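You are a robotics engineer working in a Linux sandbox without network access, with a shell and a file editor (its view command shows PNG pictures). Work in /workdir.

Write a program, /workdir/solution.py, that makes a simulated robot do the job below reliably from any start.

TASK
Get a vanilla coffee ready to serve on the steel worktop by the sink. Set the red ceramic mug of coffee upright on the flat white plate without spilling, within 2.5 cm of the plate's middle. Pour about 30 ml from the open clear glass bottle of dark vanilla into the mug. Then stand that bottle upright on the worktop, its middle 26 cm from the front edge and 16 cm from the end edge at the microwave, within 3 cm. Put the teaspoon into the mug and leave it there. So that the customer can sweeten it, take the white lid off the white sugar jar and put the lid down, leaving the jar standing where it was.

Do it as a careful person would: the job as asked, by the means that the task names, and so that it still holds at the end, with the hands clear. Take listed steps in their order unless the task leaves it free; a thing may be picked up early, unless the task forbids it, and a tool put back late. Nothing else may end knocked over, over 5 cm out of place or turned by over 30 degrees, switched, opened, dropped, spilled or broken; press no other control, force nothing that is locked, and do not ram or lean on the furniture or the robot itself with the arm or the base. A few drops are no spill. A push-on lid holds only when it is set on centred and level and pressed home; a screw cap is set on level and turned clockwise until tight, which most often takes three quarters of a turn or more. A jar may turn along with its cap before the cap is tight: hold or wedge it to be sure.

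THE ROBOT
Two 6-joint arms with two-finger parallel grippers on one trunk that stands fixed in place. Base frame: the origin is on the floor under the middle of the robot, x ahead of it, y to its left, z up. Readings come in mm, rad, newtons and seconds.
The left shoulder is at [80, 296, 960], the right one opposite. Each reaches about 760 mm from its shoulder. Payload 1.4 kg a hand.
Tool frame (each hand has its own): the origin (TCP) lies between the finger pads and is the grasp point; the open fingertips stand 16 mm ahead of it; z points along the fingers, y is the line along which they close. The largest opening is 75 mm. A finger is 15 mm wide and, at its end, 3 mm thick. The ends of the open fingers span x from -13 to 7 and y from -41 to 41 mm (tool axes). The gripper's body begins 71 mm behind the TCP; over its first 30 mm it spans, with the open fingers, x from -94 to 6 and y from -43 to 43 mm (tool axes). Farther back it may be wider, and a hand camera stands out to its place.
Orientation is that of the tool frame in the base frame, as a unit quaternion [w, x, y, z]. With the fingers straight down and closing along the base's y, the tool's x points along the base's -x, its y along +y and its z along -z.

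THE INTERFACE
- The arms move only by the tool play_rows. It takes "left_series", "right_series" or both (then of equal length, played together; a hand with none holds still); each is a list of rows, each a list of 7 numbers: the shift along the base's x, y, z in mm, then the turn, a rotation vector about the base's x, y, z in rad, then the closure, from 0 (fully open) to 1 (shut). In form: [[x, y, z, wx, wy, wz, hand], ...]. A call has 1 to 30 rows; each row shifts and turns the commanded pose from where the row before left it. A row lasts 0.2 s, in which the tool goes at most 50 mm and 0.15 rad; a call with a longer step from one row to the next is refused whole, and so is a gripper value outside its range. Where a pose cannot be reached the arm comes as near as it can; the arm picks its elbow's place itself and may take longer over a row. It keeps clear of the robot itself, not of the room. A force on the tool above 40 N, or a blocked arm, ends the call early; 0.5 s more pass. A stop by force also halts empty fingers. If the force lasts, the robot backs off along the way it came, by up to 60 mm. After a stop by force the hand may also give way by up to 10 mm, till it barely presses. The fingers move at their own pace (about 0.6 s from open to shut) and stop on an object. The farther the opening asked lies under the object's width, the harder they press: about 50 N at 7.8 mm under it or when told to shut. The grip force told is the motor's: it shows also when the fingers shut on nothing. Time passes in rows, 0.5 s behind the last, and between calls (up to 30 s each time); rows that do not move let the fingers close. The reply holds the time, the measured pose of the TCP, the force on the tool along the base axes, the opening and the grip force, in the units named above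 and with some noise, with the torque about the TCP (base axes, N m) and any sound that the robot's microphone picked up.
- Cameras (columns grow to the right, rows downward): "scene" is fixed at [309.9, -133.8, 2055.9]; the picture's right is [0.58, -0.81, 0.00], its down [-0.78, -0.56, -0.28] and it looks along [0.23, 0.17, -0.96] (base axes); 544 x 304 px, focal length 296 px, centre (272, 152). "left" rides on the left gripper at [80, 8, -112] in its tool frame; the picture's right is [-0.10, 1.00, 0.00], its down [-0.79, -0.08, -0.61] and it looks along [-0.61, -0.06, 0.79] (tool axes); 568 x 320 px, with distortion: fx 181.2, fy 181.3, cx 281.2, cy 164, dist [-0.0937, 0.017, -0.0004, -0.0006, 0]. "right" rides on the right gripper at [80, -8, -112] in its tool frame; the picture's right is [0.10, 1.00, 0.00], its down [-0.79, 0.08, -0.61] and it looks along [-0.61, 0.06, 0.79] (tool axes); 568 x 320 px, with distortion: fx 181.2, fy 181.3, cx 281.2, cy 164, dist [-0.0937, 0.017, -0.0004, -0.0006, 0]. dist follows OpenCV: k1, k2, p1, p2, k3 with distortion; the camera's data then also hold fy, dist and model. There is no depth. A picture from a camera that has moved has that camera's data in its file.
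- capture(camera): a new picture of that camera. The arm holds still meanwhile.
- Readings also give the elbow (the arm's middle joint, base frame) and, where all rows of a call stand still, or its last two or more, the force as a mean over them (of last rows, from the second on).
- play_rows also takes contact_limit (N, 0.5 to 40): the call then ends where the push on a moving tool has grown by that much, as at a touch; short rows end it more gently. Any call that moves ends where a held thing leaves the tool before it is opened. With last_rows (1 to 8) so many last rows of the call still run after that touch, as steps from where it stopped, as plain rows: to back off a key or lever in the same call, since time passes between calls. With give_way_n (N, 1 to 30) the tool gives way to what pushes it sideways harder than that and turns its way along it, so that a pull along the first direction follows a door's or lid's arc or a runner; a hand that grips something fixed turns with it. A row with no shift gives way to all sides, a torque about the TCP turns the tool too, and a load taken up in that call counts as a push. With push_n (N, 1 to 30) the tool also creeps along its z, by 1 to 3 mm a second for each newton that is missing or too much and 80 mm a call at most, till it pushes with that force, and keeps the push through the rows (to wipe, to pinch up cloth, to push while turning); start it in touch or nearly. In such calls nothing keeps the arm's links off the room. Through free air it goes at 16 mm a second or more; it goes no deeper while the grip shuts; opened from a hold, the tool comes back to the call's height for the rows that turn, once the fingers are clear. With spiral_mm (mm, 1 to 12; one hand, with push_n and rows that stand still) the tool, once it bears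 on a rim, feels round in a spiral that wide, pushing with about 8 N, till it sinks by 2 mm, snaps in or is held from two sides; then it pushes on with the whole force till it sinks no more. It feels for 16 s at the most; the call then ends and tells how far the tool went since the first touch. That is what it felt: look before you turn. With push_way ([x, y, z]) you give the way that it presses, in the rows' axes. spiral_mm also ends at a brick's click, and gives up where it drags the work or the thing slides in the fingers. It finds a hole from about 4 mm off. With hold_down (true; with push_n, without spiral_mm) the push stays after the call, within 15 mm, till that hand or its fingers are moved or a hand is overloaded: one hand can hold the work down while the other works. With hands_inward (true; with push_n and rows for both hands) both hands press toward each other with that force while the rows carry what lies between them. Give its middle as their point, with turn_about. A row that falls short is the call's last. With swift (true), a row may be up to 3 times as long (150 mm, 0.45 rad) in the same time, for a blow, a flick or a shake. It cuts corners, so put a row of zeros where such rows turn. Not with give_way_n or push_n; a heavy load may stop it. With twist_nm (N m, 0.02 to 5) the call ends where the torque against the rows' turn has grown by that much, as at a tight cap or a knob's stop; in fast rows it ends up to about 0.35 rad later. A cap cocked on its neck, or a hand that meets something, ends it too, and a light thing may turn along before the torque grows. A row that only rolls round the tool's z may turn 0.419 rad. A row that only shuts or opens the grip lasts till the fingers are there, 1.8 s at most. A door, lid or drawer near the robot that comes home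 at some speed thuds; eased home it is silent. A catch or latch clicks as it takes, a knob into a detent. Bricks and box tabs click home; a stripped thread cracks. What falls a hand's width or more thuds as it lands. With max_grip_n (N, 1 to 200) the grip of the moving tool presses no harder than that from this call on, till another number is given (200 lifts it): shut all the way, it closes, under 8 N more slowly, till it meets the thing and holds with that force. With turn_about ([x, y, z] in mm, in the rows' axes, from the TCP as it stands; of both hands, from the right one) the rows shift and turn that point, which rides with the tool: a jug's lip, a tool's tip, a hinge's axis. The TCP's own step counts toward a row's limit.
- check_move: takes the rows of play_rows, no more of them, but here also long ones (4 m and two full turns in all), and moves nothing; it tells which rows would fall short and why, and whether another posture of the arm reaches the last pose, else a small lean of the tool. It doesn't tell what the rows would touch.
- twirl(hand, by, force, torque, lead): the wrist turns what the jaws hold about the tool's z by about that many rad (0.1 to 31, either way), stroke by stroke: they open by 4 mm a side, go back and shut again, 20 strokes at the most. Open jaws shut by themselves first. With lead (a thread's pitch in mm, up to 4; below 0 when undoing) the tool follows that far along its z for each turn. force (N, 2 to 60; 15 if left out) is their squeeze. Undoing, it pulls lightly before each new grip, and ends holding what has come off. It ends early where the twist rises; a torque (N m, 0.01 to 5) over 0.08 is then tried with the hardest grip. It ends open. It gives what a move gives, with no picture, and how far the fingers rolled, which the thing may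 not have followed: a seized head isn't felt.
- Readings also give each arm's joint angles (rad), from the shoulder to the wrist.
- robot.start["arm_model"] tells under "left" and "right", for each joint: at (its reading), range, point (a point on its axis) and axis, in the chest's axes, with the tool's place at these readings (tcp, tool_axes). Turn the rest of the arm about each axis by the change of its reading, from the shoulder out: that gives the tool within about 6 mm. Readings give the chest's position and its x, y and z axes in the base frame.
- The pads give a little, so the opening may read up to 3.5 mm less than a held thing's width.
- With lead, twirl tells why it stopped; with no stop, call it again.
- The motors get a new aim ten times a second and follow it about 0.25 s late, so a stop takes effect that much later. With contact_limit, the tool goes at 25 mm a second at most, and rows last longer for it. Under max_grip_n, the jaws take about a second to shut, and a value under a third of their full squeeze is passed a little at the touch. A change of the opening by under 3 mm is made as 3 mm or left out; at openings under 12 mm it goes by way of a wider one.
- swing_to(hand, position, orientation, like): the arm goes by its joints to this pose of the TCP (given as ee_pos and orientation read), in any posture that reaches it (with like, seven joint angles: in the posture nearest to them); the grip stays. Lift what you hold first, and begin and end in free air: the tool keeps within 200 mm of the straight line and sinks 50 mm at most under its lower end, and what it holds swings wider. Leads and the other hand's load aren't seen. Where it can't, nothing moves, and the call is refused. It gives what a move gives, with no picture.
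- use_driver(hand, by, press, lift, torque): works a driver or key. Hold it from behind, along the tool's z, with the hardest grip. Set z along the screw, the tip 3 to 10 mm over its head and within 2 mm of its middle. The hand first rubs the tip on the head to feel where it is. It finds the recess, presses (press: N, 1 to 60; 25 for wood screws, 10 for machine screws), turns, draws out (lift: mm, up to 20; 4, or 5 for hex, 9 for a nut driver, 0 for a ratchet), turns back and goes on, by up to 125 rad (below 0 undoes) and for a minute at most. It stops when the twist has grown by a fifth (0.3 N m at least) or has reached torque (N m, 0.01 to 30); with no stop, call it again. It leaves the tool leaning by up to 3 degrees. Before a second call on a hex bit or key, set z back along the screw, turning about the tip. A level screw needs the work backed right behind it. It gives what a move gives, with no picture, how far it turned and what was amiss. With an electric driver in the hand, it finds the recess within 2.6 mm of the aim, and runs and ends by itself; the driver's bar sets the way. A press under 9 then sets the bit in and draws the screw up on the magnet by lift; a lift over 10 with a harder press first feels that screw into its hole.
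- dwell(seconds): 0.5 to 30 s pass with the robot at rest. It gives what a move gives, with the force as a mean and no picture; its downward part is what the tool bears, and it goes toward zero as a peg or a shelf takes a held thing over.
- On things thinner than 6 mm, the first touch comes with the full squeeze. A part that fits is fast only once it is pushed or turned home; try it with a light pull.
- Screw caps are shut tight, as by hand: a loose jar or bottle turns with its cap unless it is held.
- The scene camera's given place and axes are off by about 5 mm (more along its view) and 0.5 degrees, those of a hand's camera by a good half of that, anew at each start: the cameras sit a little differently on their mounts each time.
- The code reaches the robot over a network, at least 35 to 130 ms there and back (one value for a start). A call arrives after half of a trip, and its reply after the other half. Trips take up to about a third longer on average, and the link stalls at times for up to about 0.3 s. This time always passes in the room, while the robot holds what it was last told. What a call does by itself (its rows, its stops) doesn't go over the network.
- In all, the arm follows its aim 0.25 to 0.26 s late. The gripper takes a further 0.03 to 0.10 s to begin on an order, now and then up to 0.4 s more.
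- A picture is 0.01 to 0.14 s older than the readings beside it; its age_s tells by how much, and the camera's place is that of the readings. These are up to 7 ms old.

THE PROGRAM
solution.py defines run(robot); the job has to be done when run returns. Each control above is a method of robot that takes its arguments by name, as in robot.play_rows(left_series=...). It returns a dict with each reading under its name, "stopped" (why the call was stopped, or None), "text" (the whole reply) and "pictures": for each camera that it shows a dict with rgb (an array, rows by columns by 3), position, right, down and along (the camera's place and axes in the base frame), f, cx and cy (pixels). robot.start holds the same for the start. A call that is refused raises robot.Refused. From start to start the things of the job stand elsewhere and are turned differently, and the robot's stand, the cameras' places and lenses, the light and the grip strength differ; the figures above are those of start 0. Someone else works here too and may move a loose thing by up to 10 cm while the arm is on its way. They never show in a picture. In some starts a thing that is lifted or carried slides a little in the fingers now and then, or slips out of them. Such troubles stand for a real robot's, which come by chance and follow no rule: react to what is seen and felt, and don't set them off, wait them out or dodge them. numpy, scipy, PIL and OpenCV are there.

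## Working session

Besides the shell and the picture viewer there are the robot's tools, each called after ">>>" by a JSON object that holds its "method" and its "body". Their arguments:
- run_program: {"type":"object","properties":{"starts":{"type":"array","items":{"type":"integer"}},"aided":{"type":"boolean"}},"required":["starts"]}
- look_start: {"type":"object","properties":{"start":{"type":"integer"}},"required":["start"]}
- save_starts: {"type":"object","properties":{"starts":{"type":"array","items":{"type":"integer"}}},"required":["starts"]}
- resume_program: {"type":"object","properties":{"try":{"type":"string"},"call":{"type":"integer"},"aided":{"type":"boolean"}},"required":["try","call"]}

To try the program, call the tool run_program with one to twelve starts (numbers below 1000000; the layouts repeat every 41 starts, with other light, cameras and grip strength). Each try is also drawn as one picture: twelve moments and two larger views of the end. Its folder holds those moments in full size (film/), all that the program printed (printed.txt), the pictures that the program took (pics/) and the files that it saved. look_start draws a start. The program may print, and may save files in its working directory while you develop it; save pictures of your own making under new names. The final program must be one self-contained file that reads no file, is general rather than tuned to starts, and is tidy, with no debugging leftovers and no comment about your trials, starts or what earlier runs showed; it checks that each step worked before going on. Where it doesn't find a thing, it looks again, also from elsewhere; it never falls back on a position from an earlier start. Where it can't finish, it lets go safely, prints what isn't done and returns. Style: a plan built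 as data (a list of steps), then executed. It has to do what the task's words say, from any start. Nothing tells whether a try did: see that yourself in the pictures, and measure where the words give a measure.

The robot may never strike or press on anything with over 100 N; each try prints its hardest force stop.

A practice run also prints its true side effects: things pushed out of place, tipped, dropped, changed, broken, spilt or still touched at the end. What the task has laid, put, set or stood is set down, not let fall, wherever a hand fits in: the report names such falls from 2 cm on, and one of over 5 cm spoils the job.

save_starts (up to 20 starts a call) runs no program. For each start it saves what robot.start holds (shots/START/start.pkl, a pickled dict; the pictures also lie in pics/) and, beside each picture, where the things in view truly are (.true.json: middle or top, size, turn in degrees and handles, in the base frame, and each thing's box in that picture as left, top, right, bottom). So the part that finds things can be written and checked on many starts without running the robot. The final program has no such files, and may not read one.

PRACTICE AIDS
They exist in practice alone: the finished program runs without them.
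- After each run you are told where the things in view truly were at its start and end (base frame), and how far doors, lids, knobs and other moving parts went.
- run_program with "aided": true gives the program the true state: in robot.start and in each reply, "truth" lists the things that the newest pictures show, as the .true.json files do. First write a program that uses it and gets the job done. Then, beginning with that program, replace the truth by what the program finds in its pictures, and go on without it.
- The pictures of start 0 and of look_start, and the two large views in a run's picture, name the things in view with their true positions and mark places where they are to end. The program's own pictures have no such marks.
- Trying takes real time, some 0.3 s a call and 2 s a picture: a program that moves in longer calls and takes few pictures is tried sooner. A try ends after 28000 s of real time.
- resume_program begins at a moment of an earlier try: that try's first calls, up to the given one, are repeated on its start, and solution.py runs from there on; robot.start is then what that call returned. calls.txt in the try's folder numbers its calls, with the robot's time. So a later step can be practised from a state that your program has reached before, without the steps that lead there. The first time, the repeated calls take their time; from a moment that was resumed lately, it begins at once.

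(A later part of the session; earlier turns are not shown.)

```bash
cd /workdir && cat src/e_plan.py
```

```text
# ---------------------------------------------------------------- keeping clear

COMFORT, TIGHT = 25.0, 6.0      # clearance that is ample, and the least that is accepted
NO_WAY = -1000.0                # the merit of what cannot be done
HOME = (25, -35, 90, 82, -20, 12)       # the left arm's joints when it is out of the way


def mirrored(side, joints):
    """The left arm's joints, for either arm."""
    sign = SIDES[side]
    return np.array(joints, float) * (sign, 1, 1, 1, sign, sign)


def fittings(corner):
    """Boxes around the room's fittings as (low corner, high corner); the first is the worktop."""
    front, end = corner
    far = 3000
    return np.array([((front - 5, -far, 0), (far, far, TOP)),
                     ((front + 80, -far, 0), (far, end - 775, TOP + 6)),            # sink's rim
                     ((front + 300, end - 1120, 0), (far, end - 980, TOP + 380)),   # tap
                     ((front, -far, 0), (far, end - 1350, TOP + 300)),              # beyond the sink
                     ((front - 40, end + 15, 0), (far, far, TOP + 15)),             # trolley
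                     ((front + 135, end + 90, 0), (far, far, TOP + 230)),           # microwave
                     ((front + 590, -far, 0), (far, far, far)),                     # wall
                     ((-far, -far, 0), (140, far, 905)),                            # robot's stand
                     ((-far, -40, 0), (0, 40, far))], np.float32)                   # its mast


def box_gap(points, box):
    outside = [np.maximum(low - values, values - high) for values, low, high in zip(points, *box)]
    return np.sqrt(sum(np.maximum(gap, 0) ** 2 for gap in outside)) + np.minimum(np.max(outside, 0), 0)


def post_gap(points, post):
    x, y, top, radius = post
    beside, above = np.sqrt((points[0] - x) ** 2 + (points[1] - y) ** 2) - radius, points[2] - top
    return np.where((beside > 0) & (above > 0), np.sqrt(beside ** 2 + above ** 2), np.maximum(beside, above))


def ball_gaps(balls, others):
    """For each set of balls, its least distance from the other balls."""
    gaps = cdist(balls[..., :3].reshape(-1, 3), others[:, :3]) - others[:, 3]
    return (gaps.min(1).reshape(balls.shape[:-1]) - balls[..., 3]).min(-1)


def sight_gaps(eyes, targets, balls):
    """For each eye, by how much the balls miss its lines of sight to the targets."""
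    lines = targets - eyes[:, None]
    lengths = norm(lines, axis=-1, keepdims=True)
    toward = balls[..., :3] - eyes[:, None]
    along = (lines / lengths) @ toward.swapaxes(-1, -2)
    nearest = np.clip(along, 0, lengths)
    squares = (toward ** 2).sum(-1)[:, None] - 2 * nearest * along + nearest ** 2
    return (np.sqrt(np.maximum(squares, 0)) - balls[..., None, :, 3]).min((1, 2), initial=1e3)


def posts_of(world, skip):
    """Upright cylinders around all things but the named one."""
    posts = [placed(thing.pose, thing.shape.posts()) for thing in world.things.values() if thing.name != skip]
    if "mug" in world.things:
        posts.append(placed(world.things["mug"].pose, HANDLE_POSTS))
    return np.vstack(posts).astype(np.float32)


class Space:
    """The room that one arm has with this opening and load.

    In planning a thing's handling, skip names it: it does not count, and an idle arm is at home.
    """

    def __init__(self, world, arm, opening, load=NO_BALLS, skip=None):
        self.world, self.arm, self.opening, self.load = world, arm, opening, load
        self.boxes, self.posts = fittings(world.corner), posts_of(world, skip)
        other = arm.other
        idle = skip and other.held in (None, skip)
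        self.others = arm_balls(other.side, mirrored(other.side, HOME), WIDEST) if idle else other.balls()

    def gaps(self, joints, touching=True):
        """The clearance at each set of joints; fingers and load may be touching the worktop."""
        balls = arm_balls(self.arm.side, joints, self.opening, self.load)
        *points, radii = np.moveaxis(balls, -1, 0).astype(np.float32)
        over = 2 * (box_gap(points, self.boxes[0]) - radii)
        if touching:
            over = over[:, len(finger_balls(0)):balls.shape[1] - len(self.load)]
        gaps = np.full_like(radii, 1e3)
        for box in self.boxes[1:]:
            gaps = np.minimum(gaps, box_gap(points, box))
        for post in self.posts:
            gaps = np.minimum(gaps, post_gap(points, post))
        return np.min([(gaps - radii).min(1), over.min(1), ball_gaps(balls, self.others)], axis=0)

    def comfort(self, poses):
        """For tool poses, the lesser of clearance and room in the joints."""
        joints, room = solve_joints(self.arm.side, poses, self.arm.offsets)
        comfort = np.where(room > 0.3, np.minimum(TIGHT + 2 * room, COMFORT), NO_WAY)
        within = np.flatnonzero(comfort > 0)
        for start in range(0, len(within), 400):
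            part = within[start:start + 400]
            comfort[part] = np.minimum(comfort[part], self.gaps(joints[part]))
        return comfort

    def merit(self, ways):
        """How good each row of tool poses is: its least comfort, less a toll for a bent wrist."""
        joints, room = solve_joints(self.arm.side, ways, self.arm.offsets)
        comfort = np.where((room > 0.3).all(-1), COMFORT, NO_WAY)
        for index in range(ways.shape[-3]):
            alive = comfort >= TIGHT
            comfort[alive] = np.minimum(comfort[alive], self.comfort(ways[alive][:, index]))
        toll = np.abs(joints[..., 4:]).mean(-2) @ (0.04, 0.01)
        return np.where(comfort >= TIGHT, comfort - toll, NO_WAY)


def route(start, goal, nodes, scale, clearance, wanted, dislike):
    """The best way from start to goal through some of the nodes, as closely spaced states."""
    least = np.clip(clearance(np.array([start, goal])).min(), -20, TIGHT) - 2

    def leg(first, second):
        return np.linspace(first, second, int(norm((second - first) * scale) / 12) + 3)[1:]

    def toll(gaps):
        return 1 + 8 * np.maximum(1 - gaps / wanted, 0) ** 2

    def cheapest(nodes, neighbours):
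        """The nodes of the cheapest way from the first to the last; legs are tested as they come up."""
        lengths = cdist(nodes * scale, nodes * scale)
        near = lengths <= np.sort(lengths, axis=0)[min(neighbours, len(nodes) - 1)]
        plain = (near | near.T) * (lengths * (1 + np.add.outer(dislike(nodes), dislike(nodes)) / 2) + 20)
        tolls, tested = toll(np.maximum(clearance(nodes), 0)) / 2, set()
        costs = plain * np.add.outer(tolls, tolls)
        for _ in range(400):
            before, way = dijkstra(csr_array(costs), indices=0, return_predecessors=True)[1], [len(nodes) - 1]
            while way[0] > 0:
                way.insert(0, before[way[0]])
            if way[0] < 0:
                break
            untested = set(zip(way, way[1:])) - tested
            if not untested:
                return nodes[way]
            tested |= untested
            for pair in untested:
                gaps = clearance(leg(*nodes[list(pair)])[:-1])
                costs[pair] = plain[pair] * toll(gaps).mean() * (gaps.min() > least)
        raise Trouble("no free way was found")

    if clearance(leg(start, goal)).min() > wanted:
        return leg(start, goal)
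    way = cheapest(np.vstack([start, nodes[clearance(nodes) > TIGHT + 4][:600], goal]), 20)
    way = cheapest(way, len(way))
    return np.vstack([leg(*pair) for pair in zip(way, way[1:])])


def scattered(start, goal, spread, count):
    """Random states around the way from start to goal."""
    random = np.random.default_rng(0)
    return (start + np.clip(random.uniform(-0.3, 1.3, (count, 1)), 0, 1) * (goal - start)
            + random.normal(size=(count, len(spread))) * spread * random.uniform(0.1, 1.3, (count, 1)))


def ways_out(tool):
    """Steps upward and backward from a tool's pose, which help a route out of a tight place."""
    back, up = combos((0, 30, 70, 120), (0, 25, 60, 110, 170))
    radial = bearing(*origin(tool)[:2])
    return np.vstack([columns(-back * cos(angle), -back * sin(angle), up)[1:]
                      for angle in (bearing(*tool[:2, 2]), radial)])


def free_route(space, goal):
    """Joints along a way for an arm that is free to turn its hand."""
    arm = space.arm
    exits = [solve_joints(arm.side, shift(*ways_out(tool).T) @ tool)[0]
             for tool in (arm.pose, tool_pose(arm.side, goal))]
    nodes = np.clip(np.vstack(exits + [scattered(arm.joints, goal, (15, 22, 22, 25, 20, 20), 900)]),
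                    LOWEST + arm.offsets + (2, 2, 8, 2, 2, 2), HIGHEST + arm.offsets - (2, 2, 15, 2, 2, 2))
    return route(arm.joints, goal, nodes, np.array([8, 7, 7, 4, 3, 2]),
                 partial(space.gaps, touching=False), 50, lambda joints: np.zeros(len(joints)))


def level_route(space, goal):
    """Tool poses along a low way on which the held thing stays upright, to a pose of the tool."""
    arm, radius = space.arm, SHAPES[space.arm.held].radius
    grasp = turn(2, -heading(arm.grasp.tool)) @ arm.grasp.tool
    ends = (arm.wanted, goal)
    first, last = (np.append(origin(tool @ inv(grasp)), heading(tool)) for tool in ends)
    floor = min(first[2], last[2])

    def tools(states):
        return shift(*states.T[:3]) @ turn(2, states.T[3]) @ grasp

    def clearance(states):
        """It counts as tight wherever the thing would not land on bare worktop if it slipped."""
        x, y = states.T[:2]
        bare = ball_gaps(columns(x, y, 0, radius)[:, None], space.posts * (1, 1, 0, 1))
        bare = bare * space.world.on_worktop(x, y, radius + 5)
        return np.minimum(space.comfort(tools(states)), np.maximum(bare, TIGHT + 4.5))

    nodes = np.vstack([state + columns(*ways_out(tool).T, 0) for state, tool in zip((first, last), ends)]
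                      + [scattered(first, last, (120, 120, 130, 25), 2000)])
    nodes[:, 2] = np.maximum(nodes[:, 2], floor)
    return tools(route(first, last, nodes, np.array([1, 1, 1, 2]), clearance, 22,
                       lambda states: (states[:, 2] - floor) / 50))


# ---------------------------------------------------------------- ways to hold the things

@dataclass(frozen=True, eq=False)
class Grasp:
    """How a hand takes a thing; the poses are the tool's, in the thing's frame."""
    tool: np.ndarray
    standoff: np.ndarray    # where the last look is taken and the straight approach begins
    lifted: np.ndarray      # where the thing is lifted to, and lowered from
    opening: float
    width: tuple            # the least and the most that the shut fingers may read
    cost: float
    all_round: bool = True  # whether it fits from any side

    def moved(self, pose):
        return replace(self, tool=pose @ self.tool, standoff=pose @ self.standoff, lifted=pose @ self.lifted)

    def way(self):
        return np.concatenate([straight(self.tool, self.standoff, 4), [self.lifted]])


def side_grasp(pitch, height, ahead, back, up, width, cost, opening=WIDEST, lift=22):
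    """Takes a round thing from its side, with its axis so far ahead of the TCP."""
    tool = shift(-ahead, 0, height) @ aimed(0, pitch)
    nod = max(0.55 * (height - 90) - pitch, 0)      # lets the camera see the thing down to its foot
    standoff = shift(-ahead - back - 1.3 * nod, 0, height + up) @ aimed(0, pitch + nod)
    return Grasp(tool, standoff, shift(-15 * (pitch < 15), 0, lift) @ tool, opening, width, cost)


def rim_grasp(pitch, depth, side, cost):
    """Pinches the mug's wall, one finger inside but well above the coffee."""
    chord = depth / np.tan(np.radians(pitch)) + 13 * sin(pitch)
    width = 39 - np.sqrt(35.5 ** 2 - chord ** 2 / 4)
    corner = shift(chord / 2 - 13 * sin(pitch), side * (39 - width / 2), MUG_RIM - depth)
    tool = corner @ aimed(0, pitch) @ shift(-7, 0, -16)
    return Grasp(tool, shift(-45, 0, 55) @ tool, shift(z=28) @ tool, width + 22, (1.5, width + 8), cost)


def handle_grasp(pitch, cost):
    """Pinches the upper bow of the mug's handle; the mug may sag, so it is carried higher."""
    tool = shift(63, 0, 63) @ aimed(180, pitch)
    return Grasp(tool, shift(50, 0, 25) @ tool, shift(z=50) @ tool, 50, (4, 22), cost, False)


def spoon_grasp(pitch, yaw, along, cost):
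    """Takes the spoon's handle with the fingertips on the worktop; at yaw 180 the bowl is behind."""
    tool = shift(-along) @ turn(2, yaw) @ shift(3 - 9 * (pitch > 75)) @ aimed(0, pitch) @ shift(-7, 0, -16)
    return Grasp(tool, shift(z=45) @ tool @ shift(z=-15), shift(z=28) @ tool, 30, (1.5, 15), cost, False)


HOLDING = side_grasp(18, 69, 5, 60, 8, (39, 63), 0)      # by the jar's waist
WAIST = 50.0        # fingers that stand wider than this on the jar are caught on its lid
POURING = [side_grasp(pitch, height, 0, back, up, (42, 54), cost + (up > 50))
           for pitch, height, cost in ((22, 65, 0), (28, 58, 1), (17, 75, 2), (13, 83, 4))
           for back, up in ((65, 12), (35, 105))]
AT_FULL_STRETCH = [side_grasp(pitch, height, ahead, 55, 5, (34, 54), 5 + ahead / 2)
                   for pitch, height in ((10, 89), (3, 105)) for ahead in (0, 8, 15, 21)]
BY_THE_NECK = [side_grasp(pitch, height, ahead, 50 * cos(pitch), 50 * sin(abs(pitch)), (18, 32), cost, 55)
               for pitch, height, ahead, cost in ((60, 153, 0, 3), (45, 150, 0, 3), (30, 148, 0, 4),
                                                  (10, 146, 3, 6), (-6, 143, 4, 8), (-6, 143, 12, 12))]
GRASPS = {
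    "mug": [rim_grasp(pitch, depth, side, cost) for side in (-1, 1)
            for pitch, depth, cost in ((50, 24, 0), (65, 24, 1), (35, 22, 2), (25, 20, 6))] +
           [handle_grasp(24, 18)],
    "bottle": POURING + AT_FULL_STRETCH + BY_THE_NECK,
    "spoon": [spoon_grasp(pitch, yaw, 85, cost) for yaw in (180, 0)
              for pitch, cost in ((90, 0), (80, 0), (70, 1), (55, 2), (42, 4))] +
             [spoon_grasp(70, 180, 100, 5), spoon_grasp(64, 180, 101, 6)],
    "jar": [HOLDING],
    "open jar": [HOLDING],
    "lid": [side_grasp(pitch, 19, 0, 66, 25, (58, 70), cost, lift=42) for pitch, cost in ((50, 0), (42, 1), (60, 1))],
}
SPINS = turn(2, np.arange(0, 360, 7.5))
SPUN = np.add.outer(range(len(SPINS)), range(len(SPINS))) % len(SPINS)      # two spins in a row
UNSPUN = np.where(np.arange(len(SPINS)), NO_WAY, COMFORT)       # merits that allow no spin


def load_balls(name, tool):
    """The balls of a held thing in the tool frame, given the tool's pose in the thing's."""
    balls = SHAPES[name].balls()
    return placed(inv(tool), np.vstack([balls, HANDLE_BALLS]) if name == "mug" else balls)


# ---------------------------------------------------------------- choosing how to do it

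Choice = namedtuple("Choice", "merit arm grasp")
Pouring = namedtuple("Pouring", "merit tools lookout")      # tools: the poses for given tilts
TILTS = np.array([0, 30, 55, 75, 90, 108])      # of the bottle, from upright to emptied
RISES = (0, 60, 120)                            # how much higher it may have to begin tipping
RIM_CLEARANCE = 112                             # the spoon's rise from the mug's floor to over its rim


def blend(first, second):
    """The merit of doing two things: mostly that of the worse one."""
    return 0.85 * np.minimum(first, second) + 0.15 * np.maximum(first, second)


def possible(merit):
    return merit > NO_WAY / 10


def reach(world, name, poses, arm, grasp):
    """How well a hand can take or leave a thing, at each of its poses and with each spin."""
    ways = poses[..., None, None, :, :] @ SPINS[:, None] @ grasp.way()
    return Space(world, arm, grasp.opening, skip=name).merit(ways)


def takings(world, name):
    """The hands and grasps that can take a thing where it is, with their merits by spin."""
    for arm, grasp in product(world.arms.values(), GRASPS[name]):
        merits = reach(world, name, world.things[name].pose, arm, grasp)
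        merits = merits if grasp.all_round else np.minimum(merits, UNSPUN)
        if possible(merits.max()):
            yield merits, arm, grasp


def choose(world, name, use):
    """The best hand and grasp to take a thing; use tells their merit for what is to follow."""
    best = Choice(NO_WAY, None, None)
    for merits, arm, grasp in takings(world, name):
        merits = blend(merits, use(arm, grasp)) - grasp.cost
        if merits.max() > best.merit:
            best = Choice(merits.max(), arm, grasp.moved(SPINS[merits.argmax()]))
    return best


def miss_of(name, poses, goal):
    """How far poses leave a thing from a goal; the mug's middle counts with and without its handle."""
    return np.maximum(apart(poses, goal), apart(poses @ shift(19 * (name == "mug")), goal))


def standings(world, name, goal, arm, grasp):
    """The merits of poses at or near a goal, for each spin of the grasp, and those poses."""
    x, y = combos(*[(-14, -7, 0, 7, 14)] * 2)
    poses = goal @ shift(x, y)[:, None] @ SPINS
    excess = miss_of(name, poses, goal) - miss_of(name, poses, goal).min()
    near = excess.min(1) < 7.5
    merits = reach(world, name, poses[near, 0], arm, grasp)[:, SPUN].swapaxes(0, 1)
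    merits = np.where(excess[near] < 7.5, merits - 0.7 * excess[near], NO_WAY)
    return merits.reshape(len(SPINS), -1), poses[near].reshape(-1, 4, 4)


def free_spots(world, name, pose):
    """Poses on the worktop, the nearest first, and by spin a toll for how cramped a thing is there."""
    posts, margin = SHAPES[name].posts(), 8 if name == "spoon" else 20
    x, y = combos(np.arange(world.corner[0] + SHAPES[name].radius + margin + 7, 800, 30),
                  world.corner[1] - np.arange(0, 800, 30))
    spots = shift(x, y, TOP) @ turn(2, bearing(*pose[:2, 0]))
    spots = spots[np.argsort(apart(spots, pose))]
    own = placed(spots[:, None] @ SPINS, np.vstack([posts, HANDLE_POSTS]) if name == "mug" else posts)
    busy = np.vstack([world.kept_free] + [arm.balls() for arm in world.arms.values() if arm.held not in (None, name)])
    taken = np.vstack([posts_of(world, name), busy[busy[:, 2] < TOP + 100]])
    gaps = ball_gaps(own * (1, 1, 0, 1), taken * (1, 1, 0, 1))
    inside, well_inside = (world.on_worktop(own[..., 0], own[..., 1], own[..., 3] + least).all(-1)
                           for least in (margin, 35))
    tolls = np.where((gaps > 25) & inside, 3 * ~well_inside + np.maximum(45 - gaps, 0) / 10, -NO_WAY)
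    some = np.flatnonzero(possible(-tolls).any(1))[:200 if name == "spoon" else 140]
    return spots[some], tolls[some]


def relay(world, name, pose, firsts, use):
    """Where best to set a thing down, after one of the first takings, so as to take it anew for a use."""
    spots, tolls = free_spots(world, name, pose)
    at_spots = cache(partial(reach, world, name, spots))

    def onward(use):
        best = np.full(tolls.shape, NO_WAY)
        for arm, grasp in product(world.arms.values(), GRASPS[name]):
            if possible(worth := np.max(use(arm, grasp))):
                merits = at_spots(arm, grasp)
                merits = merits.max(1, keepdims=True) if grasp.all_round else merits
                best = np.maximum(best, blend(merits, worth) - grasp.cost)
        return best - tolls

    there, direct = np.full(tolls.shape, NO_WAY), onward(use)
    for merits, arm, grasp in firsts:
        there = np.maximum(there, blend(merits, at_spots(arm, grasp)[:, SPUN]).max(2) - grasp.cost)
    merits = blend(there, direct)
    if merits.max() < 5:        # it may go better by way of two places
        merits = np.maximum(merits, blend(there, onward(lambda *how: blend(at_spots(*how), direct).max())) - 6)
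    spot, spin = np.unravel_index(np.argmax(merits - apart(spots, pose)[:, None] / 100), merits.shape)
    return merits[spot, spin], spots[spot] @ SPINS[spin]


def pour_tools(mug, grasp, facing, side, rise, tilt):
    """Tool poses that tip the bottle over the mug toward a side of the hand, which keeps facing one way."""
    tipped = (turn(1, tilt) @ turn(2, side - heading(grasp.tool))
              @ shift(z=-SHAPES["bottle"].height) @ grasp.tool)
    back = np.interp(tilt, TILTS, (132, 62, 16, 13, 12, 10))
    up = np.interp(tilt, TILTS, (100, 105, 82, 66, 57, 52)) + rise * np.interp(tilt, (20, 55), (1, 0))
    way = facing - bearing(tipped[..., 0, 2], tipped[..., 1, 2])
    return shift(*origin(mug)) @ turn(2, way) @ shift(-back, 0, MUG_RIM + up) @ tipped


def lookouts(world, arm, tried):
    """Postures in which the arm's camera looks into the mug: merits, joints, eyes and targets."""
    yaw, pitch, roll, across, down, distance = np.random.default_rng(0).uniform(
        (-110, -10, -118, -1.15, -0.55, 140), (110, 90, 118, 1.15, 0.55, 400), (120000, 6)).T
    cameras = aimed(yaw, pitch, roll) @ arm.mount
    rays = np.einsum("nij,nj->ni", cameras[:, :3, :3], columns(across, down, 1))
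    rays /= norm(rays, axis=1, keepdims=True)
    mug = origin(world.things["mug"].pose)
    cameras[:, :3, 3] = mug + (0, 0, MUG_RIM) - distance[:, None] * rays
    steep = np.degrees(np.arctan2(45 - distance * rays[:, 2], 34 + distance * norm(rays[:, :2], axis=1)))
    merits = COMFORT - (distance - 140) / 18 - ((steep - 51) / 4) ** 2
    merits -= 8 * sum(norm(origin(cameras) - eye, axis=1) < 60 for eye in tried)
    joints, room = solve_joints(arm.side, cameras @ inv(arm.mount), arm.offsets)
    good = np.flatnonzero((steep > 41) & (steep < 60) & (room > 3))[:1500]
    good = good[Space(world, arm, WIDEST, skip="bottle").gaps(joints[good], touching=False) > 20]
    far_wall = np.array([(34, 0, 50), (28, 20, 50), (28, -20, 50), (35, 0, 70.0)])
    targets = placed(shift(*mug) @ turn(2, bearing(*rays[good, :2].T)), far_wall)
    hands = arm_balls(arm.side, joints[good], WIDEST)[:, :len(finger_balls(0)) + 12]
    clear = sight_gaps(origin(cameras[good]), targets, hands) > 10
    return merits[good][clear], joints[good][clear], origin(cameras[good])[clear], targets[clear]


def plan_pour(world, watching, arm, grasp):
    """The best way to pour so that the stream misses the fingers and the other hand can watch."""
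    best, watcher, mug = Pouring(NO_WAY, None, None), arm.other, world.things["mug"].pose
    views, postures, eyes, targets = watching[watcher]
    if grasp.tool[2, 3] > 90 or norm(grasp.tool[:2, 3]) > 9 or not len(views):
        return best
    ways = np.array(combos(np.arange(-100, 101, 10), (-76, -68, -58, -45, 45, 58, 68, 76), RISES))
    tools = pour_tools(mug, grasp, *ways[..., None], TILTS)
    space = Space(world, arm, 50, load_balls("bottle", grasp.tool), "bottle")
    merits = space.merit(tools) - ways[2] / 40 - np.maximum(np.abs(ways[1]) - 58, 0) / 3
    merits[merits < merits.reshape(-1, len(RISES)).max(1).repeat(len(RISES))] = NO_WAY
    for index in np.argsort(-merits):
        some = np.flatnonzero(blend(merits[index], views) > best.merit + 1)
        if not possible(merits[index]) or not len(some):
            break
        balls = arm_balls(arm.side, solve_joints(arm.side, tools[index])[0], 50, space.load)
        sight = sight_gaps(eyes[some], targets[some], balls[2:].reshape(-1, 4))
        scores = np.where(sight > 6, views[some] - np.maximum(16 - sight, 0), NO_WAY)
        first = np.argsort(-scores)[:40]
        gaps = ball_gaps(arm_balls(watcher.side, postures[some[first]], WIDEST), balls.reshape(-1, 4))
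        scores = blend(merits[index], np.where(gaps > 20, scores[first] - np.maximum(35 - gaps, 0) / 2, NO_WAY))
        if scores.max() > best.merit:
            best = Pouring(scores.max(), partial(pour_tools, mug, grasp, *ways[:, index]),
                           postures[some[first][scores.argmax()]])
    return best


def leaning(way, lean, spin):
    """The spoon's pose in the mug's frame, its tip on the floor and its handle leaning that way."""
    return (turn(2, way) @ shift(z=MUG_FLOOR + 44) @ turn(1, lean) @ turn(2, spin)
            @ shift(z=-44 / cos(lean)) @ turn(1, 90) @ shift(-22, 0, -10))


def dippings(world, arm, grasp):
    """The merits of putting the spoon into the mug in many poses, and those poses."""
    way, lean, spin = combos(np.arange(0, 360, 15), (8, 16, 24), np.arange(0, 360, 20))
    spoons = shift(*origin(world.things["mug"].pose)) @ leaning(way, lean, spin)
    tools = spoons @ grasp.tool
    ways = np.stack([tools, shift(z=RIM_CLEARANCE / 2) @ tools, shift(z=RIM_CLEARANCE) @ tools,
                     spoons @ grasp.standoff], 1)
    return Space(world, arm, grasp.opening, skip="spoon").merit(ways), spoons


def plan_opening(world, jar):
    """Where one hand is to stand the jar and hold it, how it takes it, and how the other takes its lid."""
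    places = np.concatenate([[jar], free_spots(world, "jar", jar)[0]])
    count = len(SPINS)
    best = (NO_WAY,)
    for holder, grasp in product(world.arms.values(), GRASPS["lid"]):
        puller, grasp = holder.other, grasp.moved(shift(z=LID_SEAT))
        holds = reach(world, "jar", places, holder, HOLDING)
        pulls = reach(world, "jar", places, puller, grasp)
        holds[1:] = blend(holds[1:], holds[0].max()) - apart(places[1:], jar)[:, None] / 50 - 10
        for across in count // 2 + np.arange(-2, 3):
            merits = blend(holds, np.roll(pulls, -across, 1)) - grasp.cost - (across - count // 2) ** 2
            place, spin = np.unravel_index(merits.argmax(), merits.shape)
            first = SPINS[holds[0].argmax() if place else spin]
            if merits.max() > best[0]:
                best = (merits.max(), places[place] @ SPINS[spin] @ inv(first),
                        Choice(merits.max(), holder, HOLDING.moved(first)),
                        Choice(merits.max(), puller, grasp.moved(first @ SPINS[across])))
    if not possible(best[0]):
        raise Trouble("the two hands cannot meet at the jar")
    return best[1:]
```

```bash
cd /workdir && cat src/f_job.py src/z_dev.py
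```

```text
# ---------------------------------------------------------------- handling things

VIEWPOINTS = ((10, 0, 62, 83, -35, 38), (-35, 8, 60, 83, 20, -25))
OTHER_VIEWPOINTS = ((-5, 22, 85, 80, -25, 25), (-25, 25, 88, 80, 10, -10))
BYSTANDERS = {"soap", "bowl", "cap"}


class Hands:
    """Finds, takes, carries and sets down things with either arm."""

    def __init__(self, robot):
        self.arms = both_arms(robot, dict(robot.start))
        self.world = World(robot, self.arms)
        self.jar = "jar"            # the sugar jar's name: "open jar" once its lid is off
        self.lost = set()           # what has left the fingers without being set down
        self.in_place = set()       # what has been seen at its goal and not been taken since
        self.sure = False           # whether all has gone as planned since the last survey
        self.wall = None            # how the bottle looked from the hand that took it
        self.first_places = {}      # where each thing stood when it was first touched

    def in_sight(self, name):
        return name in self.world.things and self.world.things[name].seen

    def place_of(self, name):
        if not self.in_sight(name):
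            raise Trouble(f"the {name} is not in sight")
        return self.world.things[name].pose

    def sought(self):
        held = {arm.held for arm in self.arms.values()}
        return ({"plate", "mug", "bottle", "spoon", self.jar} | self.lost) - held

    def missing(self):
        return sorted(name for name in self.sought() if not self.in_sight(name))

    def knows_places(self):
        """After any trouble the places count as unknown, as soon as the hands are free to look."""
        busy = any(arm.held for arm in self.arms.values())
        return not self.missing() and (self.sure or busy)

    def survey(self):
        """Looks over the worktop from several viewpoints, and from more if something is missing."""
        world = self.world
        if world.things:
            self.clear_hands()
        else:
            for arm in self.arms.values():
                rise = straight(arm.pose, shift(z=1110 - arm.pose[2, 3]) @ arm.pose, 5)[1:]
                arm.follow(np.vstack([solve_joints(arm.side, rise)[0], mirrored(arm.side, HOME)]))
        world.views = [world.take(camera) for camera in world.cameras]
        for viewpoints in (VIEWPOINTS, OTHER_VIEWPOINTS):
            for arm in self.arms.values():
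                for joints in viewpoints:
                    arm.follow(mirrored(arm.side, joints))
                    world.views.append(world.take(arm.side))
                arm.follow(mirrored(arm.side, HOME))
            world.find_all(self.sought() | BYSTANDERS)
            self.check_lid()
            self.sure = not self.missing()
            if self.sure:
                return
        raise Trouble("not found: " + ", ".join(self.missing()))

    def proceed(self, arm, way, pace, toward):
        """Follows joints; on the way toward a thing it stops to see that this is still in place."""
        places = origin(tool_pose(arm.side, way))
        stops = [np.argmax(norm(places - places[-1], axis=1) < left) for left in (170, 80) if toward]
        for part in filter(len, np.split(way, stops)):
            arm.follow(part, pace)
            self.steady(arm, 5 if arm.grasp and (part[-1] == way[-1]).all() else 10)
            if toward and self.world.look("scene" if arm.held else arm.side, toward):
                raise Trouble("something has been moved")

    def travel(self, arm, joints, toward=None):
        way = free_route(Space(self.world, arm, max(arm.opening, arm.gap), arm.load), joints)
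        self.proceed(arm, way, 0.5 if arm.held else 0.85, toward)

    def carry(self, arm, tool, toward=None):
        """Goes to a tool pose with the held thing low and upright."""
        if not arm.pull or arm.held_pose[2, 3] < TOP + 12:
            self.lift(arm)
        tools = level_route(Space(self.world, arm, arm.opening, arm.load), tool)
        self.proceed(arm, solve_joints(arm.side, tools)[0], 0.35, toward)

    def feel(self, arm):
        if arm.held and not arm.feels_thing():
            raise Trouble(f"the {arm.held} has left the fingers")

    def steady(self, arm, within):
        """Lets the hand come to rest; what it holds has to be there still, and to hang free."""
        self.feel(arm)
        arm.settle(within)
        if arm.held and arm.held_pose[2, 3] < TOP + 70 and arm.pose[2, 3] > arm.wanted[2, 3] + within + 1:
            arm.relax()
            self.note_slide(arm, arm.held_pose[2, 3] - TOP)

    def note_slide(self, arm, slide):
        """Allows for how far the held thing has slid down; more than a little calls for a new plan."""
        if abs(slide) > 8:
            arm.grasp = arm.grasp.moved(shift(z=slide))
            raise Trouble(f"the {arm.held} has slid in the fingers")

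    def close_on(self, name, choice):
        """Brings the chosen hand to a thing and shuts it; tells the thing's pose as the hand saw it."""
        merit, arm, grasp = choice
        if not possible(merit):
            raise Trouble(f"no hand can take the {name}")
        arm.gap = grasp.opening
        self.travel(arm, solve_joints(arm.side, self.place_of(name) @ grasp.standoff)[0], name)
        pose = self.world.close_up(self.world.things[name], self.world.latest(arm.side))
        self.first_places.setdefault(name, self.place_of(name))
        arm.grasp = grasp
        _, halfway, there = pose @ straight(grasp.standoff, grasp.tool, 3)
        arm.shift_to(halfway, 0.3)
        arm.settle(3)
        if name == "spoon":
            arm.touch_down(there)
        else:
            arm.shift_to(there, 0.25)
            arm.settle(3)
        arm.grip(0)
        if not arm.feels_thing():
            raise Trouble(f"the fingers have missed the {name}")
        return pose

    def pick(self, name, choice):
        self.close_on(name, choice)
        choice.arm.held = self.world.things.pop(name).name
        self.lost.discard(name)
        self.in_place.discard(name)
        if name == "bottle":
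            self.wall = self.world.held_wall(choice.arm)
        self.lift(choice.arm)
        return choice.arm

    def lift(self, arm):
        """Takes the weight of the held thing and raises it a little."""
        arm.pull = SHAPES[arm.held].weight
        arm.shift_to(arm.held_pose @ arm.grasp.lifted, 0.25)
        self.steady(arm, 8)

    def holding(self, name, use):
        """Gets a thing into a hand so that it is fit for a use, if need be by way of a handier place."""
        world, use = self.world, cache(use)
        for arm in self.arms.values():
            if arm.held == name:
                if possible(np.ravel(use(arm, arm.grasp))[0]):
                    return arm
                self.put_aside(arm, use)
        self.clear_hands()
        for relays_left in (2, 1, 0):
            pose, choice = self.place_of(name), choose(world, name, use)
            if choice.merit >= 5 or "jar" in name or not relays_left:
                break
            merit, spot = relay(world, name, pose, takings(world, name), use)
            if not possible(merit) or merit < choice.merit + 5:
                break
            self.set_down(self.pick(name, choose(world, name, partial(reach, world, name, spot))), spot)
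            self.review()
        return self.pick(name, choice)

    def stand(self, name, goal, toward=None):
        """Stands a thing at a goal, turned as is handiest."""
        arm = self.holding(name, lambda *how: standings(self.world, name, goal, *how)[0].max(1))
        merits, poses = standings(self.world, name, goal, arm, arm.grasp)
        self.set_down(arm, poses[merits[0].argmax()], toward)

    def lower(self, arm, goal, toward=None):
        """Carries the held thing to a pose and lowers it until it stands."""
        self.carry(arm, goal @ arm.grasp.lifted, toward)
        if arm.held == "mug":
            self.world.regauge(arm)
        arm.touch_down(goal @ arm.grasp.tool)

    def set_down(self, arm, goal, toward=None):
        self.lower(arm, goal, toward)
        self.let_go(arm, goal)

    def place_aside(self, arm, use=lambda arm, grasp: COMFORT):
        """A place close by for the held thing, where it can be taken anew for a use; None if there is none."""
        merit, spot = relay(self.world, arm.held, arm.held_pose, [(UNSPUN, arm, arm.grasp)], use)
        return spot if possible(merit) else None

    def put_aside(self, arm, *use):
        spot = self.place_aside(arm, *use)
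        if spot is None:
            raise Trouble(f"there is no place for the {arm.held}")
        self.set_down(arm, spot)
        self.review()

    def let_go(self, arm, pose):
        """Opens the fingers and backs away; what was held is taken to be at the pose."""
        arm.relax()
        if arm.held:
            self.world.put(arm.held, pose)
        arm.held = None
        arm.grip(arm.grasp.opening)
        away, arm.grasp = arm.held_pose @ arm.grasp.standoff, None
        arm.shift_to(away, 0.3)

    def landing(self, arm):
        """Where to look first for a thing that has left this hand."""
        pose = arm.held_pose
        if arm.held == "spoon" and apart(pose, self.world.things["mug"].pose) < 35:
            return pose
        return shift(*origin(pose)[:2], TOP) @ turn(2, bearing(*pose[:2, 0]))

    def park(self):
        """Takes the empty hands off whatever they are at, and out of the way."""
        for arm in self.arms.values():
            if arm.grasp and not (arm.held and arm.feels_thing()):
                self.lost |= {arm.held} - {None}
                self.let_go(arm, self.landing(arm))
        for arm in self.arms.values():
            if not arm.held and np.abs(arm.joints - mirrored(arm.side, HOME)).max() > 12:
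                arm.gap = WIDEST
                self.travel(arm, mirrored(arm.side, HOME))

    def review(self):
        """Gets the empty hands out of the way and looks at everything."""
        self.park()
        self.world.look()
        self.check_lid()

    def check_lid(self):
        """A lid that is lost may still be on the jar."""
        if "lid" in self.lost and self.jar in self.world.things:
            self.jar = self.world.identify(self.jar, ("jar", "open jar"))
            if self.jar == "jar":
                self.lost.remove("lid")
                self.world.things.pop("lid", None)

    def clear_hands(self):
        self.park()
        for arm in self.arms.values():
            if arm.held:
                self.put_aside(arm)


# ---------------------------------------------------------------- the job

VANILLA = 30.0                  # ml
DRIP, FLOW = 4.0, 5.0           # ml that leave the bottle at each dip, and for each further degree
BOTTLE_GOAL = (260, -160)       # from the worktop's corner


class Job(Hands):
    """The steps of the job, each with the test that tells whether it is done."""

    def __init__(self, robot):
        super().__init__(robot)
        self.poured = 0.0
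        self.eyes = []      # from where the coffee has been watched

    def stands_at(self, name, goal, within):
        """Whether a thing is at its goal; once it has been seen there, it takes more to doubt it."""
        if not self.in_sight(name) or name in self.lost:
            return False
        if miss_of(name, self.place_of(name), goal) > within + 10 * (name in self.in_place):
            return False
        self.in_place.add(name)
        return True

    def set_mug(self):
        self.stand("mug", shift(*origin(self.place_of("plate"))[:2], TOP + PLATE_FLOOR), "plate")

    def mug_is_set(self):
        return self.in_sight("plate") and self.stands_at("mug", self.place_of("plate"), 21)

    def pour(self):
        """Takes the bottle to the mug, and the other hand to where its camera sees the coffee."""
        world, mug = self.world, self.place_of("mug")

        def planner():
            watching = {arm: lookouts(world, arm, self.eyes) for arm in self.arms.values()}
            return cache(partial(plan_pour, world, watching))

        def use(arm, grasp):
            onward = reach(world, "bottle", self.bottle_goal(), arm, grasp).max()
            return plan(arm, grasp).merit - 4 * (not possible(onward))
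        plan = planner()
        arm = self.holding("bottle", use)
        if self.place_of("mug") is not mug:
            plan = planner()
        watcher, (merit, tools, lookout) = arm.other, plan(arm, arm.grasp)
        if not possible(merit):
            raise Trouble("there is no way to pour while the other hand watches")
        self.carry(arm, tools(0), "mug")
        self.note_slide(arm, slide_between(self.wall, world.held_wall(arm)))
        self.travel(watcher, lookout, "mug")
        self.eyes.append(origin(watcher.pose @ watcher.mount))
        watched = world.close_up(world.things["mug"], world.latest(watcher.side))
        self.dose(arm, tools, lambda: coffee_depths(world.take(watcher.side), watched))

    def dose(self, arm, tools, depths):
        """Tips the bottle a little farther each time, and measures what has come out.

        Under the bottle the coffee lies in shadow and is stirred up: there it only shows that
        something has landed. How much that was is read with the bottle drawn away.
        """
        before, earlier, tilt = depths(), self.poured, 76.0
        self.gauge(earlier + coffee_gain(before, before))
        while not self.is_poured() and tilt < TILTS[-1]:
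            flowing = self.poured > earlier + 3
            step = np.clip((VANILLA - DRIP - self.poured) / FLOW, *((0.5, 2.25) if flowing else (1.5, 3)))
            try:
                arm.slide(tools(np.linspace(0, tilt - 7, 12)), 0.6)
                shaded = None if flowing else depths()
                while tilt < TILTS[-1]:
                    tilt += step
                    arm.settle(8)
                    arm.slide(tools(np.array([tilt])), 0.7)
                    arm.slide(tools(np.array([tilt - 7])), 1.0)
                    self.feel(arm)
                    if flowing or not coffee_gain(shaded, depths()) < 2:
                        break
            finally:
                arm.slide(tools(np.linspace(tilt - 7, 0, 16)), 0.6)
                self.gauge(earlier + coffee_gain(before, depths()))

    def gauge(self, poured):
        if np.isnan(poured):
            raise Trouble("the coffee's level does not show")
        self.poured = poured

    def is_poured(self):
        return self.poured > VANILLA - 4

    def bottle_goal(self):
        return shift(*(self.world.corner + BOTTLE_GOAL), TOP)

    def stand_bottle(self):
        self.stand("bottle", self.bottle_goal())

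    def bottle_stands(self):
        return self.in_sight("bottle") and self.stands_at("bottle", self.bottle_goal(), 18)

    def dip_spoon(self):
        world = self.world
        self.place_of("mug")
        if self.in_sight("spoon"):
            world.bare_mug = world.take("scene")
        arm = self.holding("spoon", lambda arm, grasp: dippings(world, arm, grasp)[0].max())
        merits, spoons = dippings(world, arm, arm.grasp)
        spoon = spoons[merits.argmax()]
        self.travel(arm, solve_joints(arm.side, shift(z=RIM_CLEARANCE) @ spoon @ arm.grasp.tool)[0], "mug")
        arm.touch_down(spoon @ arm.grasp.tool)
        self.feel(arm)
        if arm.held_pose[2, 3] > spoon[2, 3] + 35:
            raise Trouble("the spoon has not gone into the mug")
        self.let_go(arm, spoon)

    def spoon_is_in(self):
        return self.world.spoon_is_in()

    def open_jar(self):
        """One hand holds the jar down, where both can get at it, and the other takes the lid off."""
        world = self.world
        self.clear_hands()
        stood = self.place_of("jar")
        place, hold, pull = plan_opening(world, stood)
        holder, puller, carried = hold.arm, pull.arm, apart(place, stood) > 1
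        self.close_on("jar", hold)
        if carried:
            holder.held = world.things.pop("jar").name
            world.kept_free = holder.balls()
            self.lower(holder, place)
            holder.relax()
            self.note_slide(holder, holder.held_pose[2, 3] - TOP - 4)
            holder.held = None
            world.put("jar", place, True)
        self.clear_lid(holder)
        self.pull_lid(holder, puller, self.close_on("jar", pull))
        puller.held, puller.grasp = "lid", puller.grasp.moved(shift(z=-LID_SEAT))
        del world.things["jar"]
        holder.held = self.jar = "open jar"
        if carried:
            holder.relax()
        else:
            self.let_go(holder, place)

    def clear_lid(self, holder):
        """Grips the jar less deeply for as long as the fingers' upper edges are caught on its lid."""
        for _ in range(3):
            if holder.opening > WAIST:
                holder.grip(WIDEST)
                holder.shift_to(shift(*-5 * holder.pose[:2, 2]) @ holder.wanted, 0.25)
                holder.settle(3)
                holder.grip(0)
        if not holder.feels_thing():
            raise Trouble("the fingers have missed the jar")

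    def pull_lid(self, holder, puller, jar):
        """Pulls at the lid, harder and harder, and lifts it clear of the jar."""
        def spread():
            return puller.pose[2, 3] - holder.pose[2, 3]
        shut = spread()
        self.lost.add("lid")        # until it is felt in the fingers, clear of the jar
        for force, arm in product((6, 9, 12, 15, 18), (holder, puller)):
            arm.bear(force if arm is puller else -force)
            if "heard: pop" in arm.readings["text"] or spread() > shut + 12:
                break
        puller.pull = SHAPES["lid"].weight
        puller.slide(jar @ puller.grasp.lifted, 0.3)
        puller.settle(10)
        if spread() < shut + 25 or not puller.feels_thing():
            raise Trouble("the lid has not come off in the fingers")
        self.lost.remove("lid")

    def jar_is_open(self):
        return self.jar == "open jar"

    def lay_lid(self):
        arm = self.holding("lid", lambda arm, grasp: COMFORT)
        if arm.other.held and self.place_aside(arm) is None:
            self.return_jar()
            self.review()
        self.put_aside(arm)

    def lid_lies(self):
        return "lid" in self.world.things and "lid" not in self.lost

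    def return_jar(self):
        place = self.first_places["jar"]
        self.world.kept_free = NO_BALLS
        self.set_down(self.holding(self.jar, partial(reach, self.world, self.jar, place)), place)

    def jar_is_back(self):
        return "jar" not in self.first_places or self.stands_at(self.jar, self.first_places["jar"], 20)


Step = namedtuple("Step", "words do is_done")
PLAN = [
    Step("find the things", Job.survey, Job.knows_places),
    Step("set the mug on the plate", Job.set_mug, Job.mug_is_set),
    Step("pour 30 ml of vanilla into the mug", Job.pour, Job.is_poured),
    Step("stand the bottle in its place", Job.stand_bottle, Job.bottle_stands),
    Step("put the teaspoon into the mug", Job.dip_spoon, Job.spoon_is_in),
    Step("take the lid off the sugar jar", Job.open_jar, Job.jar_is_open),
    Step("put the lid down", Job.lay_lid, Job.lid_lies),
    Step("leave the jar where it was", Job.return_jar, Job.jar_is_back),
]
TRIES = 9


def attempt(robot, job, words, action):
    try:
        action(job)
    except (Trouble, robot.Refused) as trouble:
        job.sure = False
        print(f"Trouble ({words}): {trouble}")


def run(robot):
    """Works on the first step that is not done, looks at the outcome, and so on to the end."""
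    job, tries = Job(robot), Counter()
    while step := next((step for step in PLAN if tries[step] < TRIES and not step.is_done(job)), None):
        tries[step] += 1
        attempt(robot, job, step.words, step.do)
        if step is not PLAN[0]:
            attempt(robot, job, "look at the outcome", Job.review)
    attempt(robot, job, "let go", Job.clear_hands)
    undone = [step.words for step in PLAN[1:] if not step.is_done(job)]
    print("Not done: " + "; ".join(undone) if undone else "All is done.")


import pickle as _pickle, time as _time, traceback as _tb
class _Recorder:
    def __init__(self, robot):
        self.robot, self.Refused, self.start = robot, robot.Refused, robot.start
        self.log = [("start", {}, self._pack(robot.start), {})]
    def _pack(self, reply):
        out = dict(reply)
        out["pictures"] = {c: {**p, "rgb": cv2.imencode(".png", np.ascontiguousarray(p["rgb"]))[1].tobytes()} for c, p in (reply.get("pictures") or {}).items()}
        return out
    def __getattr__(self, name):
        def call(**kw):
            t = _time.time()
            reply = getattr(self.robot, name)(**kw)
            self.log.append((name, kw, self._pack(reply), dict(_tag(), real=_time.time() - t)))
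            return reply
        return call
def _tag():
    import sys
    f = sys._getframe(2); names = []; info = {}
    while f:
        names.append(f.f_code.co_name)
        if f.f_code.co_name == "play" and "self" in f.f_locals:
            a = f.f_locals["self"]
            info.update(side=a.side, aim=np.array(f.f_locals["commands"][-1]), before=np.array(a.command), lead=np.array(a.lead), offsets=a.offsets.copy(),
                        held=a.held, pull=a.pull, trim=a.trim.copy(), target=np.array(a.target), gap=a.gap,
                        grasp=a.grasp and a.grasp.tool)
        if f.f_code.co_name == "attempt":
            j = f.f_locals["job"]; w = j.world
            info.update(things={n: (t.pose.copy(), t.seen) for n, t in w.things.items()}, corner=w.corner,
                        errors={n: c.errors.copy() for n, c in w.cameras.items()}, poured=j.poured,
                        arms={s: dict(held=a.held, grasp=a.grasp and a.grasp.tool, joints=a.joints, opening=a.opening) for s, a in w.arms.items()})
        if f.f_code.co_name in ("pour", "dose"):
            info.update({k: f.f_locals[k] for k in ("tilt", "watched") if k in f.f_locals})
        f = f.f_back
    info["stack"] = [n for n in names[::-1] if not n.startswith(("<", "_"))]
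    return info
_run = run
def run(robot):
    rec = _Recorder(robot); t = _time.time(); c = _time.process_time()
    try:
        _run(rec)
    except Exception:
        print(_tb.format_exc()[-900:])
    finally:
        _pickle.dump(rec.log, open("log.pkl", "wb"))
        print("calls", len(rec.log), "real %.0f cpu %.0f" % (_time.time() - t, _time.process_time() - c))
```

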